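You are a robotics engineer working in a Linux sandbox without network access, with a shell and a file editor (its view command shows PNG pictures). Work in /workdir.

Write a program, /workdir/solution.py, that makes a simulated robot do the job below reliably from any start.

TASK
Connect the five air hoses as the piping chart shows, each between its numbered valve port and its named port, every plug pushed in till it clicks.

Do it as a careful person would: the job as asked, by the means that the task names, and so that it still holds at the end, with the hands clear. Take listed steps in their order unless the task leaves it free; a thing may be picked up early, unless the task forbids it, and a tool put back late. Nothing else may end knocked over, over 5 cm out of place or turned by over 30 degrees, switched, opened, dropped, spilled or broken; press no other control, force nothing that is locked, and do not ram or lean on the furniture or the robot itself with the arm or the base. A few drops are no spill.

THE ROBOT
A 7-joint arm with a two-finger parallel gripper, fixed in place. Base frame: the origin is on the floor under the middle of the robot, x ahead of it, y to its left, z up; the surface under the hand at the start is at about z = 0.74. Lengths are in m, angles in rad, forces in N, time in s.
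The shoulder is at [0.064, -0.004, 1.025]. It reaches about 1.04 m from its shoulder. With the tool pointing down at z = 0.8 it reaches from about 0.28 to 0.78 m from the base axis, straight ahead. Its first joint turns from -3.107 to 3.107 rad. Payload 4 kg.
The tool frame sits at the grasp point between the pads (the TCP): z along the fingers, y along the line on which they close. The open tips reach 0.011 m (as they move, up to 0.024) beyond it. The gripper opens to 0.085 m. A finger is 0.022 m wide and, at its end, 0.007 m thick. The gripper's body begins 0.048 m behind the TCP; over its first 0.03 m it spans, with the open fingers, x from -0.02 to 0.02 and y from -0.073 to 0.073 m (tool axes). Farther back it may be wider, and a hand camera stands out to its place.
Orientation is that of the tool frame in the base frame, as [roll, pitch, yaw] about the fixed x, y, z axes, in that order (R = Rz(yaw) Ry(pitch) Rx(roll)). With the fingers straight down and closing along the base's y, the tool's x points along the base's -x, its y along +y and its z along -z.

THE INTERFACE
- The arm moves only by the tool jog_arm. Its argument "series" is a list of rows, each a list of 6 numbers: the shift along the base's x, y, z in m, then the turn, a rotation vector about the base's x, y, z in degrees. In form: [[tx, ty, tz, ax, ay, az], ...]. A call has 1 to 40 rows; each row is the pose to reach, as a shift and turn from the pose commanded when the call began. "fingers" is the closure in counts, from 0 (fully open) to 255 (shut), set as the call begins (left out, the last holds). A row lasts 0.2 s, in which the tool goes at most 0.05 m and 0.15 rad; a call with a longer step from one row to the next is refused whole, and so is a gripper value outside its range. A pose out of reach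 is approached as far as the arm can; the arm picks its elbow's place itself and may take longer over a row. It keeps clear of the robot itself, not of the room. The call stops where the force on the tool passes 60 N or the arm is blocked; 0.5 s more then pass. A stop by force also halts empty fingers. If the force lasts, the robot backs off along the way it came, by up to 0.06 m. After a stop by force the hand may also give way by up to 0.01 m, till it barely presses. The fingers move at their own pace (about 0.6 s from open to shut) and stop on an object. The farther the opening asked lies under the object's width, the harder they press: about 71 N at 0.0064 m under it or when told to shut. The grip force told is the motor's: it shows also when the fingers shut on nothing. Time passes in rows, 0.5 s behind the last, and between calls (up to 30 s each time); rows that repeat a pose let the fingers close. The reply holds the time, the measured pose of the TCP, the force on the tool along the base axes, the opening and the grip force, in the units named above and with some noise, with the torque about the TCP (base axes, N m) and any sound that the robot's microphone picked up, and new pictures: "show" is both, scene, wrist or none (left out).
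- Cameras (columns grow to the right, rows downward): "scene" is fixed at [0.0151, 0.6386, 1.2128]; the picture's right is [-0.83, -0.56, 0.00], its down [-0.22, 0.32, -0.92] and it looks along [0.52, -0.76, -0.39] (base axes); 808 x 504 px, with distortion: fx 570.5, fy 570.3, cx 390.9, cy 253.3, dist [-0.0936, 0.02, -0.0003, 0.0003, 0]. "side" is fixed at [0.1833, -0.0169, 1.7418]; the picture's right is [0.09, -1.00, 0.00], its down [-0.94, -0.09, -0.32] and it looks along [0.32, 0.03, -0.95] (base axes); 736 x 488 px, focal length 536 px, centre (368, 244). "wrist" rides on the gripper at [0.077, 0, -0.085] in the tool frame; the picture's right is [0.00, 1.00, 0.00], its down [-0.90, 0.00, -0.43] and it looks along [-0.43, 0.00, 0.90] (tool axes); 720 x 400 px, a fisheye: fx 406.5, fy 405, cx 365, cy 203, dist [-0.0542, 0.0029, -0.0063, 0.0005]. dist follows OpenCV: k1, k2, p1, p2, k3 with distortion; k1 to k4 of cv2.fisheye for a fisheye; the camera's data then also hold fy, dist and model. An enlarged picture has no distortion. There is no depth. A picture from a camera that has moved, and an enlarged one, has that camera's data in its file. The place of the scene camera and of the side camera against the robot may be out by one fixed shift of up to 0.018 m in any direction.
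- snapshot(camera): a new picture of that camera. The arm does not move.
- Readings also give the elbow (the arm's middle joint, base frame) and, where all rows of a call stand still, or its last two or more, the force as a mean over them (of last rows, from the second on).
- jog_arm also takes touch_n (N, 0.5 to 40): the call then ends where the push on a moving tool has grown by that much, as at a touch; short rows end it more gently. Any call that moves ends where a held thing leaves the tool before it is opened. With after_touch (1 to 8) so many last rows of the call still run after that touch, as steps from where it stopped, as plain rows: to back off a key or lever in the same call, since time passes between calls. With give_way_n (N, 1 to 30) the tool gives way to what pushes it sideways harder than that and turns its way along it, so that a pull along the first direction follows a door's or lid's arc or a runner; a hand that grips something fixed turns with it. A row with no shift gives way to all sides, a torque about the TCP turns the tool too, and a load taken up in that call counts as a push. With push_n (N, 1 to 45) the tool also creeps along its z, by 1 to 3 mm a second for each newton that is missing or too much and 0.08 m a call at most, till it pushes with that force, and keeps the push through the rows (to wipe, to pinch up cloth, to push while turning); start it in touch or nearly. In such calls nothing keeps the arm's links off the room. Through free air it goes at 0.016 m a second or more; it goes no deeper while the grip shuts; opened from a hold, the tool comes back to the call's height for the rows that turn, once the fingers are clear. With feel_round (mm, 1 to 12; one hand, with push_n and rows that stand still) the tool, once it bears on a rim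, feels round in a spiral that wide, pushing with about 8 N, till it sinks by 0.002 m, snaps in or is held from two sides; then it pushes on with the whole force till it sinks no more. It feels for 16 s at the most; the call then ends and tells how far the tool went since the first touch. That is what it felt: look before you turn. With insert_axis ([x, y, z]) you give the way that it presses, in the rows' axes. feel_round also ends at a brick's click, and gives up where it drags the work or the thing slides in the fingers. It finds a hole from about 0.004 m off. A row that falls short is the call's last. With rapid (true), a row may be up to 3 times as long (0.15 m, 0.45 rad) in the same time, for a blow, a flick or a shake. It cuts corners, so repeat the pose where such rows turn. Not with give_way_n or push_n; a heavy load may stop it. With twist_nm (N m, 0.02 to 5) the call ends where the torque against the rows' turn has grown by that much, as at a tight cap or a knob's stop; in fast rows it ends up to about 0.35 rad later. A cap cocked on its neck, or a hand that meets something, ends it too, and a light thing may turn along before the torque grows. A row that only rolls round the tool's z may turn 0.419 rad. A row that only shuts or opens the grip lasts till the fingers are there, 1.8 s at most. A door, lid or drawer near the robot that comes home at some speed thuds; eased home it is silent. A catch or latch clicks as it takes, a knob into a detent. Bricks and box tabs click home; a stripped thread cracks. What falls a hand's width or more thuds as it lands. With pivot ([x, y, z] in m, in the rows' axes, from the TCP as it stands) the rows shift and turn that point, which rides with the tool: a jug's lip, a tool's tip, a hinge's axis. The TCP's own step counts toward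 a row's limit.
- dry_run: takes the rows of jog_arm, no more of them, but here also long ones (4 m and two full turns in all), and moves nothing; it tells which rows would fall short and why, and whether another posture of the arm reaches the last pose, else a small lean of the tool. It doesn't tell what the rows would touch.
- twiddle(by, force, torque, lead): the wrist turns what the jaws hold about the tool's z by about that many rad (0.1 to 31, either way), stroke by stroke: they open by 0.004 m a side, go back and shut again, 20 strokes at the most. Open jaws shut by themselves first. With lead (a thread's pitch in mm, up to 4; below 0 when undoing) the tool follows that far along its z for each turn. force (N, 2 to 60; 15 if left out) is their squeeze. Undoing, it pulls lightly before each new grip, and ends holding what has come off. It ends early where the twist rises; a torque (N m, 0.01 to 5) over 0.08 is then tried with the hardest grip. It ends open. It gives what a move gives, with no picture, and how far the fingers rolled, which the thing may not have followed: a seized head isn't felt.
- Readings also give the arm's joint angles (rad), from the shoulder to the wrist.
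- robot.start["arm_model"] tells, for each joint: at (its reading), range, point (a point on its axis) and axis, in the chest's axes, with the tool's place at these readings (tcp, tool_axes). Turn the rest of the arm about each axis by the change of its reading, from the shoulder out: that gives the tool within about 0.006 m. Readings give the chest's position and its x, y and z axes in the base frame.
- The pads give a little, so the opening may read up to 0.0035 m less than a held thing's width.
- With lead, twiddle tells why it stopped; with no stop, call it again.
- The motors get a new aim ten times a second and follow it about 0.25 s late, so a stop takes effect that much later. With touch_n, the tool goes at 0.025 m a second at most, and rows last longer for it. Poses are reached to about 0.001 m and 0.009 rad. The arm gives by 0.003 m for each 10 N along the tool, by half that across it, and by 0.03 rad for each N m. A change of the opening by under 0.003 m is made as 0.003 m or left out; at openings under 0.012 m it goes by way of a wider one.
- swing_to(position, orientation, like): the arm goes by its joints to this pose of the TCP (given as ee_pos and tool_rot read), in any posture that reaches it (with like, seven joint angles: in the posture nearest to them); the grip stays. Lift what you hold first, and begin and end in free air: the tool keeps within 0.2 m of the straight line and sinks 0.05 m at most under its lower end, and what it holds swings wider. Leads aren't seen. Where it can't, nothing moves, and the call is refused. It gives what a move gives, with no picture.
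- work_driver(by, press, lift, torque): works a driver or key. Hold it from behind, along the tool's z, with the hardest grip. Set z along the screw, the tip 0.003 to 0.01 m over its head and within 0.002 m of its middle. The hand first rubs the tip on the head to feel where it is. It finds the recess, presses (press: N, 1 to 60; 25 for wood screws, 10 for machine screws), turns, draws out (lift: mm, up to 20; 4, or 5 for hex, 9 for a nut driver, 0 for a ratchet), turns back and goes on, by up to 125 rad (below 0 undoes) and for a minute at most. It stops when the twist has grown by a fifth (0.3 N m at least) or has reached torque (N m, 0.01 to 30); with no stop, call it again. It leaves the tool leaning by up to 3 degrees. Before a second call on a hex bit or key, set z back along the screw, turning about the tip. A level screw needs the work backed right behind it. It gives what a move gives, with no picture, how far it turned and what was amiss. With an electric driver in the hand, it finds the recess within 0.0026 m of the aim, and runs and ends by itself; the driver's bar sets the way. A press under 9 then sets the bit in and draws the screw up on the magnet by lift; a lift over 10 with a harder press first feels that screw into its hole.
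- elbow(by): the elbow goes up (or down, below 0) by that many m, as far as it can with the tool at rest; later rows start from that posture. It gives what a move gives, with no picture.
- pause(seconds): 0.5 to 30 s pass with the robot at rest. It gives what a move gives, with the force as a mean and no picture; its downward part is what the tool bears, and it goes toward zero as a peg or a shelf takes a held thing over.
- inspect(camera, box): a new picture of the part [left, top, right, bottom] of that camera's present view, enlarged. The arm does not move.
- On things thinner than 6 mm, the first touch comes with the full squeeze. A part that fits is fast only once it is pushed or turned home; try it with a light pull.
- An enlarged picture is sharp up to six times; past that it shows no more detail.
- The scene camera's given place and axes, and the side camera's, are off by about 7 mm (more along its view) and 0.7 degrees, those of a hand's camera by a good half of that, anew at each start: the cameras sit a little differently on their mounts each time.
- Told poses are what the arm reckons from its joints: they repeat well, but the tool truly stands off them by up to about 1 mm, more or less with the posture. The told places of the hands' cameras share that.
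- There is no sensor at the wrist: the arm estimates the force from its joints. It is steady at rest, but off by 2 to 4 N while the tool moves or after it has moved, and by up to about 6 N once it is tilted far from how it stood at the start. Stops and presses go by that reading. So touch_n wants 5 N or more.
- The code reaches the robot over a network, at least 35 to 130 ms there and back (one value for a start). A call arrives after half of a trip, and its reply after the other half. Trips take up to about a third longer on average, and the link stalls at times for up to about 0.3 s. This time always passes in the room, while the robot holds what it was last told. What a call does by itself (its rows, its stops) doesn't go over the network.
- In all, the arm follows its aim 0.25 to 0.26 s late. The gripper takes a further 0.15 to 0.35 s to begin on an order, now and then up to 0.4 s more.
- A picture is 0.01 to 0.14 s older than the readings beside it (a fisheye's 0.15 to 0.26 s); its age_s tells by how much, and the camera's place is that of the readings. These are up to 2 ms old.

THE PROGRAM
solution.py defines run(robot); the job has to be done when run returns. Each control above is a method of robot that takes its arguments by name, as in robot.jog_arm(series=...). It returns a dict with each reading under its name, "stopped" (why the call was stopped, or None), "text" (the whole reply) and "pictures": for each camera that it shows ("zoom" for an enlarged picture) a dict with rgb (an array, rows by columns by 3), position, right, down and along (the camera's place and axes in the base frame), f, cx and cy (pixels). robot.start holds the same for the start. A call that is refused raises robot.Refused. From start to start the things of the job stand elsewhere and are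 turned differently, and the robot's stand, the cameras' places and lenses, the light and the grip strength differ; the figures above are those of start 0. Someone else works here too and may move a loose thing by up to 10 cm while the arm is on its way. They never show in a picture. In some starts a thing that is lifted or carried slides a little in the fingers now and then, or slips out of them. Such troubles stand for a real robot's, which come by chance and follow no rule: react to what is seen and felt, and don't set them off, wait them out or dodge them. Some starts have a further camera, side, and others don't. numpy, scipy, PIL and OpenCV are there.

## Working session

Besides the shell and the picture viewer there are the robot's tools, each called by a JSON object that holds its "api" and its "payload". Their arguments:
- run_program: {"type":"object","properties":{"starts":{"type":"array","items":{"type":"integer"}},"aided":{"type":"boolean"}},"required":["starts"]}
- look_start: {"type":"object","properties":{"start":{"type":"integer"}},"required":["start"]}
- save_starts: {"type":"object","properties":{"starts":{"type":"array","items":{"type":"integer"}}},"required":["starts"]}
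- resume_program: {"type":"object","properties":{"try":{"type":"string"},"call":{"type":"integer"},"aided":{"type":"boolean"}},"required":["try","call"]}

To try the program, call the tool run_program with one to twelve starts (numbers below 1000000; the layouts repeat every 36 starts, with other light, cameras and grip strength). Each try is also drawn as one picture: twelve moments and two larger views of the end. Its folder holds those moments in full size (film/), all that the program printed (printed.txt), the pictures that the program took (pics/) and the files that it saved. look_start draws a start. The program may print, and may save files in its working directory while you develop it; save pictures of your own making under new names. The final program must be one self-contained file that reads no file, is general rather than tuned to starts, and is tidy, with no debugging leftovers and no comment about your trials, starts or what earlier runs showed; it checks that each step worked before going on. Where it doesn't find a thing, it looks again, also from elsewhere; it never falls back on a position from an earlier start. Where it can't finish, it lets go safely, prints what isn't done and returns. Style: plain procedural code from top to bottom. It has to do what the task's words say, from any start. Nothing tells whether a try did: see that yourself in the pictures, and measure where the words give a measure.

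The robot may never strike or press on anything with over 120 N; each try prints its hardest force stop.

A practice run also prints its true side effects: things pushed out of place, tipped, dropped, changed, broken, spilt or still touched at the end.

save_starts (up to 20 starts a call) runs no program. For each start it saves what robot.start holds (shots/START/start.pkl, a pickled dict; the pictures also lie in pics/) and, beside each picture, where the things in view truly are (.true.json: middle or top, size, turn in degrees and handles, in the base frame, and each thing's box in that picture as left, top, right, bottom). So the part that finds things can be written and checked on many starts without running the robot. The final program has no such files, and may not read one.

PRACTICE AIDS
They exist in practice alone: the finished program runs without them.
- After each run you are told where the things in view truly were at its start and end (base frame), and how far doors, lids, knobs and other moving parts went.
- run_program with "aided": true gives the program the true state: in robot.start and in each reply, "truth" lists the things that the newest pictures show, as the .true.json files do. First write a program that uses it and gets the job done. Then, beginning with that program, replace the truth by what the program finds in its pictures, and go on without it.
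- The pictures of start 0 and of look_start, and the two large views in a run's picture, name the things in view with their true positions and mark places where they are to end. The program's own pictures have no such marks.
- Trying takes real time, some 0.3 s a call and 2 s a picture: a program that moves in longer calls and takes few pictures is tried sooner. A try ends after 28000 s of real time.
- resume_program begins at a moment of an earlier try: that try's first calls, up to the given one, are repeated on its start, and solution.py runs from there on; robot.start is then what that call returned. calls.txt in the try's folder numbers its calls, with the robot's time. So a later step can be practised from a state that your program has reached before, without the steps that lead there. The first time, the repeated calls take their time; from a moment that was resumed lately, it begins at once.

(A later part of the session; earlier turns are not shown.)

View /workdir/tmp/a.png

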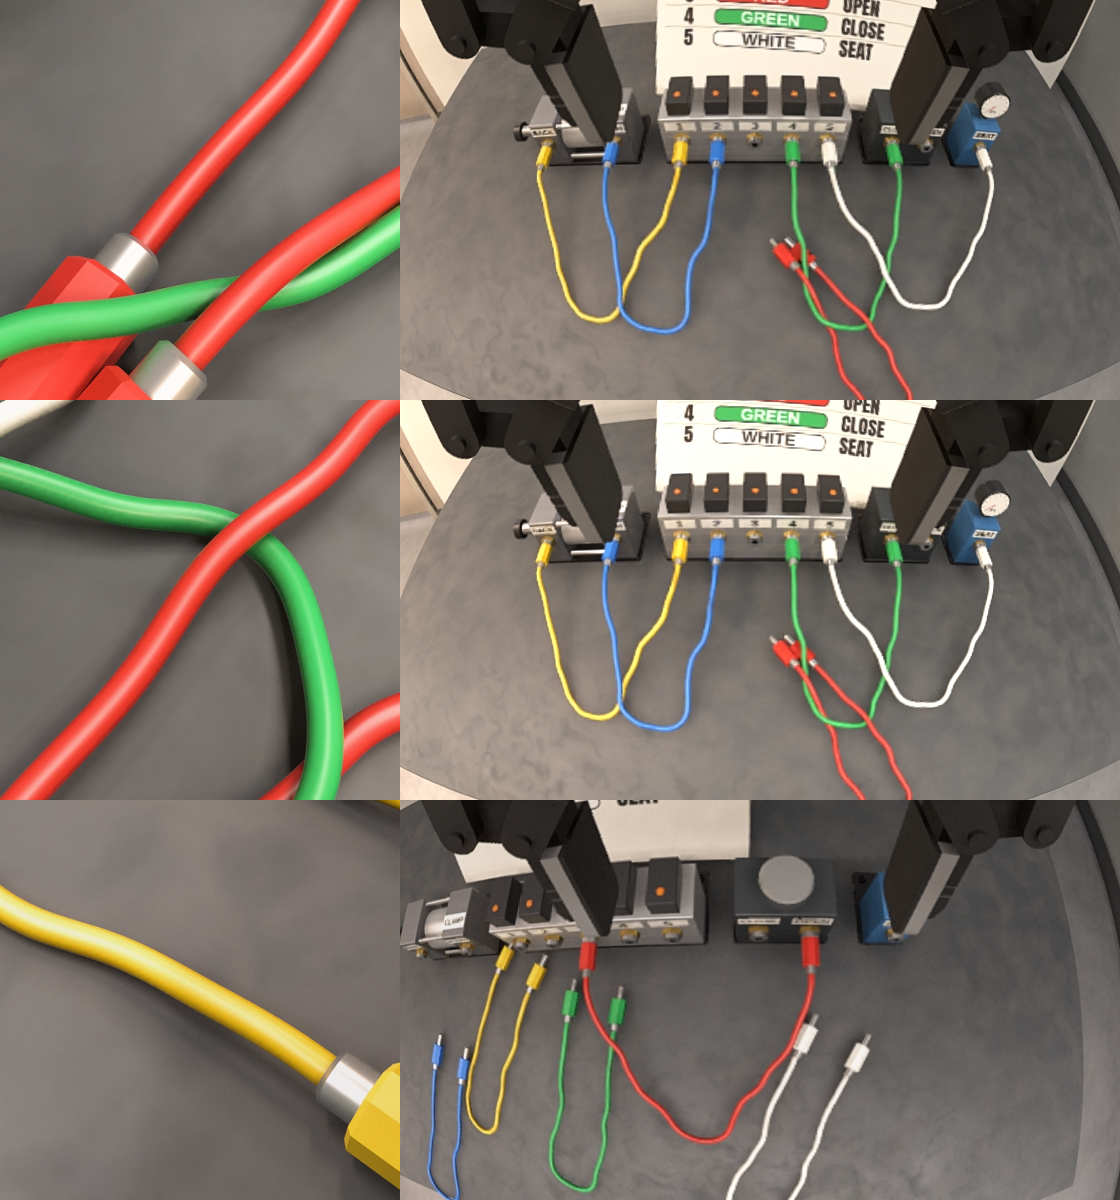

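View /workdir/tmp/b.png

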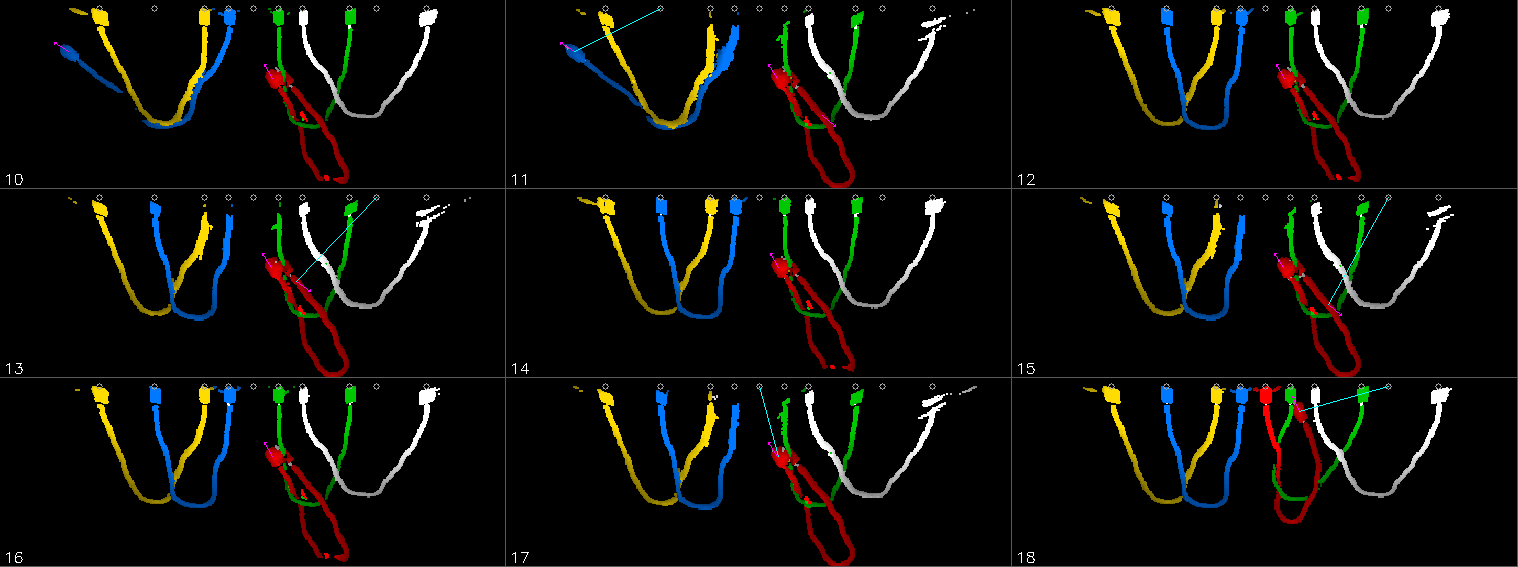

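```bash
cd /workdir && wc -l src/*.py && cat src/a_base.py src/b_ports.py src/c_chart.py
```

```text
  188 src/a_base.py
  137 src/b_ports.py
   77 src/c_chart.py
  214 src/d_hoses.py
  271 src/e_plan.py
  309 src/f_work.py
   23 src/x_run1.py
   43 src/x_survey.py
   91 src/z_debug.py
 1353 total
"""Connects the five air hoses as the piping chart shows.

Positions are in the bench frame: x points into the ports and is 0 at their mouths,
y runs along their row to the left, and z is the height over the floor.
"""
import functools
import itertools

import cv2
import numpy as np
from scipy import ndimage
from scipy.optimize import least_squares, linear_sum_assignment, minimize
from scipy.spatial.transform import Rotation

AHEAD, LEFT, UP = np.eye(3)
TABLE_Z = 0.74
COLOURS = ("yellow", "blue", "red", "green", "white")

# The hand
CAMERA_IN_TOOL = np.array([0.077, 0.0, -0.085])
CAMERA_VIEW_IN_TOOL = np.array([-0.43, 0.0, 0.903])
FINGER_REACH = 0.0237
FINGER_HALF_WIDTH = 0.011
FINGER_THICKNESS = 0.007
FULL_OPENING = 0.085
WRIST_TO_TCP = 0.313
LEAST_WRIST_REACH = 0.255

# A plug, along its axis from the middle of its eight-sided body
PLUG_RADIUS = 0.008
PLUG_HALF_BODY = 0.0141
PLUG_TIP = 0.0283
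PLUG_TAIL = -0.0219
STEM_RADIUS = 0.0037
FERRULE_RADIUS = 0.005
BEVEL = 0.0011
HOSE_RADIUS = 0.003
HOSE_LENGTH = 0.44

# The fixture
BORE_RADIUS = 0.0043
VALVE_PITCH = 0.045
BUTTON_HEIGHT = 0.111
BUTTON_SETBACK = 0.025
PORT_HEIGHT = 0.052
FACE_SETBACK = 0.012


# ---------------------------------------------------------------- geometry

def unit(v):
    return v / np.linalg.norm(v, axis=-1, keepdims=True)


def heading(yaw):
    return np.array([np.cos(yaw), np.sin(yaw), 0.0])


def yaw_of(v):
    return np.arctan2(v[1], v[0])


def wrap(angle):
    return (angle + np.pi) % (2 * np.pi) - np.pi


def tool_rotation(yaw, lean):
    """Fingers down and pointing forward by lean, the camera behind them, facing yaw."""
    return Rotation.from_euler("yz", [np.pi - lean, yaw])


# ---------------------------------------------------------------- cameras

def view_of(job, picture, mount=None):
    """A picture of the hand's camera with its pose in the bench frame, the mount's error taken out."""
    mount = job["mount"] if mount is None else mount
    axes = Rotation.from_matrix([picture["right"], picture["down"], picture["along"]]).as_matrix()
    origin = np.array(picture["position"], float) + mount[:3] @ axes
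    axes = Rotation.from_rotvec(mount[3:]).as_matrix().T @ axes
    return dict(picture, origin=job["turn"].inv().apply(origin - job["origin"]), axes=axes @ job["turn"].as_matrix())


def project(view, points):
    local = (np.asarray(points, float) - view["origin"]) @ view["axes"].T
    if view.get("model") == "fisheye":
        across = np.hypot(local[..., 0], local[..., 1]) + 1e-12
        angle = np.minimum(np.arctan2(across, local[..., 2]), 1.3)
        scale = angle * np.polyval(np.r_[view["dist"][3::-1], 1], angle**2) / across
    else:
        scale = 1 / np.maximum(local[..., 2], 1e-4)
    return np.stack([local[..., 0] * scale * view["f"] + view["cx"],
                     local[..., 1] * scale * view.get("fy", view["f"]) + view["cy"]], -1)


def rays(view, pixels):
    pixels = np.asarray(pixels, float).reshape(-1, 2)
    flat = (pixels - [view["cx"], view["cy"]]) / [view["f"], view.get("fy", view["f"])]
    if view.get("model") == "fisheye":
        flat = cv2.fisheye.undistortPoints(flat[:, None], np.eye(3), np.array(view["dist"][:4], float))[:, 0]
    return unit(np.c_[flat, np.ones(len(flat))] @ view["axes"])


def on_plane(view, pixels, point, normal):
    way = rays(view, pixels)
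    return view["origin"] + way * (((point - view["origin"]) @ normal) / (way @ normal))[:, None]


def sample(image, pixels, outside=0, method=cv2.INTER_LINEAR):
    pixels = pixels.astype(np.float32)
    return cv2.remap(image, pixels[..., 0], pixels[..., 1], method, borderMode=cv2.BORDER_CONSTANT, borderValue=outside)


def enlarge(job, point, half):
    """An enlarged picture of the hand's camera, half pixels of the plain picture each way round a point."""
    position = job["position"] + job["rotation"].apply(CAMERA_IN_TOOL)
    axes = job["rotation"].apply([LEFT, np.cross(CAMERA_VIEW_IN_TOOL, LEFT), CAMERA_VIEW_IN_TOOL])
    lens = job["robot"].start["pictures"]["wrist"]
    pixel = project(dict(lens, origin=position + job["mount"][:3] @ axes, axes=axes), point)
    column, row = np.clip(pixel, half, np.array(lens["rgb"].shape[1::-1]) - half).astype(int).tolist()
    reply = job["robot"].inspect(camera="wrist", box=[column - half, row - half, column + half, row + half])
    return view_of(job, reply["pictures"]["zoom"])


# ---------------------------------------------------------------- moving

def take_readings(job, reply):
    to_bench = job["turn"].inv()
    job["reply"] = reply
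    job["position"] = to_bench.apply(np.array(reply["ee_pos"]) - job["origin"])
    job["rotation"] = to_bench * Rotation.from_euler("xyz", reply["tool_rot"])
    job["force"] = to_bench.apply(reply.get("mean force", reply["wrist_force"]))
    job["width"] = reply["width"]
    return reply


def jog(job, shifts, turns=None, opening=None, **options):
    """Rows of shifts and turns in the bench frame; opening is in m."""
    turns = np.zeros((len(shifts), 3)) if turns is None else turns
    rows = np.c_[job["turn"].apply(shifts), np.degrees(job["turn"].apply(turns))]
    if opening is not None:
        options["fingers"] = int(np.clip(np.interp(opening, [0, 0.008, 0.0308, 0.0348, FULL_OPENING], [255, 226, 165, 150, 0]), 0, 255))
    return take_readings(job, job["robot"].jog_arm(series=rows.tolist(), **options))


def move(job, position, rotation=None, step=0.04, **options):
    """A straight, eased move of the TCP. Tells whether it arrived."""
    shift = np.asarray(position) - job["position"]
    turn = np.zeros(3) if rotation is None else (rotation * job["rotation"].inv()).as_rotvec()
    count = min(int(1.5 * max(np.linalg.norm(shift) / step, np.linalg.norm(turn) / 0.13)) + 1, 38)
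    part = np.linspace(0, 1, count + 1)[1:]
    part = np.r_[3 * part**2 - 2 * part**3, 1, 1][:, None]
    return jog(job, part * shift, part * turn, **options)["stopped"] is None and np.linalg.norm(job["position"] - position) < 0.006


def set_fingers(job, opening):
    jog(job, np.zeros((4, 3)), opening=opening)


def picture_from(job, camera, yaw, lean, **options):
    """Takes the hand's camera to a place and gives its picture."""
    rotation = tool_rotation(yaw, lean)
    move(job, camera - rotation.apply(CAMERA_IN_TOOL), rotation, show="wrist", **options)
    return job["reply"]["pictures"]["wrist"]


def picture_of(job, target, yaw, lean, distance):
    return picture_from(job, target - distance * tool_rotation(yaw, lean).apply(CAMERA_VIEW_IN_TOOL), yaw, lean)


def set_bench(job, origin, inward):
    """Moves the bench frame to this origin and direction, given in the present frame."""
    job["origin"] = job["origin"] + job["turn"].apply(origin * [1, 1, 0])
    job["turn"] = job["turn"] * Rotation.from_euler("z", yaw_of(inward))
    take_readings(job, job["reply"])


def take_working_posture(job):
    """Turns the wrist over, so that its last joint has room both ways with the camera behind the hand."""
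    bearing = yaw_of(job["position"])
    for radius, height, lean in ((0.52, 1.15, 0.2), (0.5, 1.2, 0.5), (0.56, 1.25, 0.8)):
        try:
            reply = job["robot"].swing_to(position=(radius * heading(bearing) + height * UP).tolist(),
                                          orientation=tool_rotation(bearing, lean).as_euler("xyz").tolist(),
                                          like=[bearing - 0.8, 0.55, -1.1, 1.5, -2.55, -1.3, -0.7])
        except job["robot"].Refused:
            continue
        if take_readings(job, reply)["joint angles"][5] < 0:
            return


# ---------------------------------------------------------------- the ports

def find_buttons(view):
    """The row of five orange buttons on the valves: its middle and the way into the ports, or None."""
    hue, saturation, value = cv2.split(cv2.cvtColor(view["rgb"], cv2.COLOR_RGB2HSV))
    orange = (hue >= 5) & (hue <= 17) & (saturation > 130) & (value > 70)
    count, _, stats, middles = cv2.connectedComponentsWithStats(orange.astype(np.uint8))
    keep = [i for i in range(1, count) if 4 <= stats[i, 4] <= 150 and stats[i, 4] > 0.5 * stats[i, 2] * stats[i, 3]]
    if len(keep) < 5:
        return None
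    spots = on_plane(view, middles[keep], (TABLE_Z + BUTTON_HEIGHT) * UP, UP)
    least, best = 0.005, None
    for first, last in itertools.combinations(spots, 2):
        if abs(np.linalg.norm(last - first) - 4 * VALVE_PITCH) < 0.015:
            row = np.linspace(first, last, 5)
            miss = np.linalg.norm(row[:, None] - spots, axis=2).min(1).max()
            if miss < least:
                least, best = miss, row
    if best is None:
        return None
    inward = unit(np.cross(best[4] - best[0], UP))
    return best[2], inward * np.sign(inward @ (best[2] - view["origin"]))


def find_bench(job):
    """Looks round for the valves and puts the bench frame roughly on their ports."""
    bearing = yaw_of(job["position"])
    side = -1 if bearing > 0 else 1
    for change in (0, 0.5, 1.0, 0.25, -0.25, -0.5, -1.0):
        yaw = bearing + side * change
        found = find_buttons(view_of(job, picture_from(job, 0.38 * heading(yaw) + 1.18 * UP, yaw, 0.2, opening=FULL_OPENING)))
        if found:
            set_bench(job, found[0] - BUTTON_SETBACK * found[1], found[1])
            found = find_buttons(view_of(job, picture_of(job, (TABLE_Z + PORT_HEIGHT) * UP, 0, 0.25, 0.33))) or (BUTTON_SETBACK * AHEAD, AHEAD)
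            set_bench(job, found[0] - BUTTON_SETBACK * found[1], found[1])
            return True
    return False


def face_on(view, middle, width, height, cell):
    """An upright patch across the ports as seen from straight ahead, and its points."""
    columns, rows = int(width / cell / 2), int(height / cell / 2)
    points = middle - cell * (np.arange(-columns, columns + 1)[:, None] * LEFT + np.arange(-rows, rows + 1)[:, None, None] * UP)
    return sample(view["rgb"], project(view, points)), points


def bore_score(patch, cell):
    """How much each place of a patch looks like a dark bore within a lighter collar, up to 1."""
    reach = int(0.0068 / cell)
    radius = np.hypot(*np.mgrid[-reach:reach + 1, -reach:reach + 1]) * cell
    inside = (radius <= reach * cell).astype(np.float32)
    pattern = np.clip((radius - BORE_RADIUS) / 0.0008, -0.5, 0.5)
    pattern = (pattern - pattern[inside > 0].mean()) * inside
    pattern = (pattern / np.linalg.norm(pattern)).astype(np.float32)
    light = np.log(patch.astype(np.float32).mean(2) + 8)
    mean = cv2.filter2D(light, -1, inside / inside.sum())
    spread = cv2.filter2D(light**2, -1, inside / inside.sum()) - mean**2
    return cv2.filter2D(light, -1, pattern) / np.sqrt((np.maximum(spread, 0) + 0.01) * inside.sum())


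def find_bore(view, guess, reach, least=0.72):
    """Where the bore within reach of a guess lies in the guess's plane, or None."""
    cell = 0.0002
    patch, points = face_on(view, guess, 2 * reach + 0.016, 2 * reach + 0.016, cell)
    score = bore_score(patch, cell)
    score[np.linalg.norm(points - guess, axis=2) > reach] = -1
    row, column = np.unravel_index(score.argmax(), score.shape)
    if score[row, column] < least or score[row - 1:row + 2, column - 1:column + 2].min() < 0:
        return None
    weight = np.maximum(score - (score[row, column] - 0.05), 0)
    return np.tensordot(weight, points, 2) / weight.sum()


def shows_face(view, points):
    """Whether the view shows these points well enough from the front."""
    pixels = project(view, points)
    inside = ((pixels > 15) & (pixels < np.array(view["rgb"].shape[1::-1]) - 15)).all(-1)
    return inside & (unit(points - view["origin"]) @ AHEAD > 0.5)


def fit_mouths(job, pictures, mouths, reach):
    """Fits the ports' mouths and the error of the camera's mount to the bores in all pictures."""
    seen = []
    for picture in pictures:
        view = view_of(job, picture)
        found = {i: find_bore(view, mouths[i], reach) for i in np.flatnonzero(shows_face(view, mouths))}
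        which = [i for i in found if found[i] is not None]
        seen.append((which, project(view, np.reshape([found[i] for i in which], (-1, 3)))))

    def errors(x):
        parts = [x[:3] / 0.003, x[3:6] / 0.005, (x[6:] - mouths.ravel()) / 0.02]
        for picture, (which, pixels) in zip(pictures, seen):
            parts.append((project(view_of(job, picture, x[:6]), x[6:].reshape(-1, 3)[which]) - pixels).ravel() / 0.6)
        return np.concatenate(parts)

    fit = least_squares(errors, np.r_[job["mount"], mouths.ravel()], loss="soft_l1", f_scale=2, x_scale=0.001)
    job["mount"], mouths = fit.x[:6], fit.x[6:].reshape(-1, 3)
    weights = np.bincount(sum((which for which, _ in seen), []), minlength=len(mouths)) ** 2 + 1e-3
    slope, depth = np.polyfit(mouths[:, 1], mouths[:, 0], 1, w=weights)
    set_bench(job, depth * AHEAD, AHEAD - slope * LEFT)
    return np.c_[np.zeros(len(mouths)), mouths[:, 1], np.full(len(mouths), np.average(mouths[:, 2], weights=weights))]


def scan_for_bores(job, pictures, height):
    """The ten likeliest bores along the ports' line, from left to right, or None."""
    cell = 0.0005
    total, count = 0, 0
    for picture in pictures:
        view = view_of(job, picture)
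        patch, points = face_on(view, height * UP, 0.9, 0.03, cell)
        shown = shows_face(view, points)
        total = total + shown * ndimage.maximum_filter(bore_score(patch, cell), 5)
        count = count + shown
    score = ndimage.uniform_filter(total / np.maximum(count, 2), 3)
    score = score[np.abs(points[:, 0, 2] - height) < 0.003].max(0)
    mouths = []
    for _ in range(2 * len(COLOURS)):
        best = score.argmax()
        if score[best] < 0.55:
            return None
        mouths.append([0, points[0, best, 1], height])
        score[np.abs(points[0, :, 1] - points[0, best, 1]) < 0.03] = -1
    return np.array(sorted(mouths, key=lambda mouth: -mouth[1]))


def find_ports(job, nudge):
    """Looks at the fixture from several sides. Gives the ten mouths (or None) and the pictures."""
    looks = ((0.2, -0.4, 0.35, 0.25), (0.24, 0, 0.45, 0.22), (0.2, 0.45, 0.3, 0.25), (0, 0.45, 0.3, 0.24), (0, 0, 0.55, 0.21),
             (-0.02, -0.45, 0.3, 0.24), (-0.2, -0.45, 0.3, 0.26), (-0.25, 0, 0.45, 0.22), (-0.22, 0.4, 0.35, 0.26))
    height = TABLE_Z + PORT_HEIGHT
    pictures = [picture_of(job, (side + nudge) * LEFT + height * UP, yaw, lean + abs(nudge), distance) for side, yaw, lean, distance in looks]
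    valves = height * UP + VALVE_PITCH * np.arange(-2, 3)[:, None] * LEFT
    valves = fit_mouths(job, pictures, fit_mouths(job, pictures, valves, 0.012), 0.004)
    mouths = scan_for_bores(job, pictures, valves[0, 2])
    return (None if mouths is None else fit_mouths(job, pictures, mouths, 0.004)), pictures


# ---------------------------------------------------------------- the chart

HUES = {"yellow": (36, 66), "blue": (200, 232), "red": (-18, 18), "green": (115, 155)}
CHART_SETBACK = 0.18
LABEL_RISE = 0.022
LABEL_CELL = 0.0004


def hue_saturation_value(rgb):
    hue, saturation, value = cv2.split(cv2.cvtColor(rgb.astype(np.float32), cv2.COLOR_RGB2HSV))
    return (hue + 30) % 360 - 30, saturation, value


def label_patches(views, mouth):
    """The label over a port in grey, from the two views that show it best."""
    middle = mouth + FACE_SETBACK * AHEAD + LABEL_RISE * UP
    views = sorted((view for view in views if shows_face(view, middle)),
                   key=lambda view: np.linalg.norm(middle - view["origin"]) / unit(middle - view["origin"])[0]**2)
    return [face_on(view, middle, 0.041, 0.018, LABEL_CELL)[0].mean(2, dtype=np.float32) for view in views[:2]]


def bar_ends(sheet):
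    """The left and right end of each coloured bar on the chart, from the top down."""
    grey = sheet.mean(2)
    hue, saturation, value = hue_saturation_value(sheet / np.median(sheet[grey >= np.percentile(grey, 90)], 0))
    bars = {}
    for colour, (low, high) in HUES.items():
        mask = (hue > low) & (hue < high) & (saturation > 0.42) & (value > 0.4)
        count, parts, stats, _ = cv2.connectedComponentsWithStats(cv2.morphologyEx(mask.astype(np.uint8), cv2.MORPH_CLOSE, np.ones((3, 141))))
        long = [i for i in range(1, count) if stats[i, 2] > max(3 * stats[i, 3], 0.08 * sheet.shape[1])]
        if long:
            rows, columns = np.nonzero(parts == max(long, key=lambda i: stats[i, 4]))
            ends = np.percentile(columns, [0.2, 99.8])
            bars[colour] = np.c_[ends, np.polyval(np.polyfit(columns, rows, 1), ends)]
    return dict(sorted(bars.items(), key=lambda bar: bar[1][:, 1].mean()))


def chart_entry(sheet, to_sheet, row, left, right):
    """The ink, from 0 to 1, of a row's entry between these multiples of the bar's length, cropped."""
    places = np.dstack(np.meshgrid(np.arange(left, right, 0.004), row + np.linspace(-0.43, 0.43, 50)))
    grey = sample(sheet, cv2.perspectiveTransform(places, to_sheet)).mean(2, dtype=np.float32)
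    ink = np.clip((np.percentile(grey, 80) - grey) / (np.percentile(grey, 80) - grey.min() + 1), 0, 1)
    rows, columns = (np.flatnonzero((ink > 0.6).sum(axis) >= 2) for axis in (1, 0))
    return ink[rows[0]:rows[-1] + 1, columns[0]:columns[-1] + 1] if len(rows) and len(columns) else ink


def likeness(ink, widths, patches):
    """How well an entry, stretched to one of these widths, matches a label, up to 1."""
    best = 0
    for width, height in itertools.product(widths, (0.008, 0.0095, 0.011)):
        word = cv2.resize(ink, (int(width / LABEL_CELL), int(height / LABEL_CELL)), interpolation=cv2.INTER_AREA)
        word = cv2.GaussianBlur(np.pad(word, ((2, 2), (max((80 - word.shape[1]) // 2, 1),) * 2)), (0, 0), 1)
        best = max([best] + [cv2.matchTemplate(-patch, word, cv2.TM_CCOEFF_NORMED).max() for patch in patches])
    return best


def read_chart(view, labels):
    """For each colour its valve port and its named port, found by matching the chart's entries with the
    ports' labels. Gives None unless all of them match well."""
    sheet = face_on(view, CHART_SETBACK * AHEAD + (TABLE_Z + 0.18) * UP, 0.76, 0.36, 0.0007)[0]
    bars = bar_ends(sheet)
    if len(bars) < len(HUES):
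        return None
    least, chart = 0.62, None
    for white_row in range(len(COLOURS)):
        colours = list(bars)[:white_row] + ["white"] + list(bars)[white_row:]
        corners = np.array([[end, colours.index(colour)] for colour in bars for end in (0, 1)], float)
        to_sheet = cv2.findHomography(corners, np.vstack(list(bars.values())))[0]
        scores = np.array([[likeness(ink, widths, patches) for patches in labels] for row in range(len(colours))
                           for span, widths in (((-0.4, -0.06), (0.005, 0.007, 0.009)), ((1.06, 1.7), (0.031, 0.033, 0.035)))
                           for ink in [chart_entry(sheet, to_sheet, row, *span)]])
        entries, ports = linear_sum_assignment(-scores)
        if scores[entries, ports].min() > least:
            least, chart = scores[entries, ports].min(), dict(zip(colours, map(tuple, ports.reshape(-1, 2).tolist())))
    return chart
```

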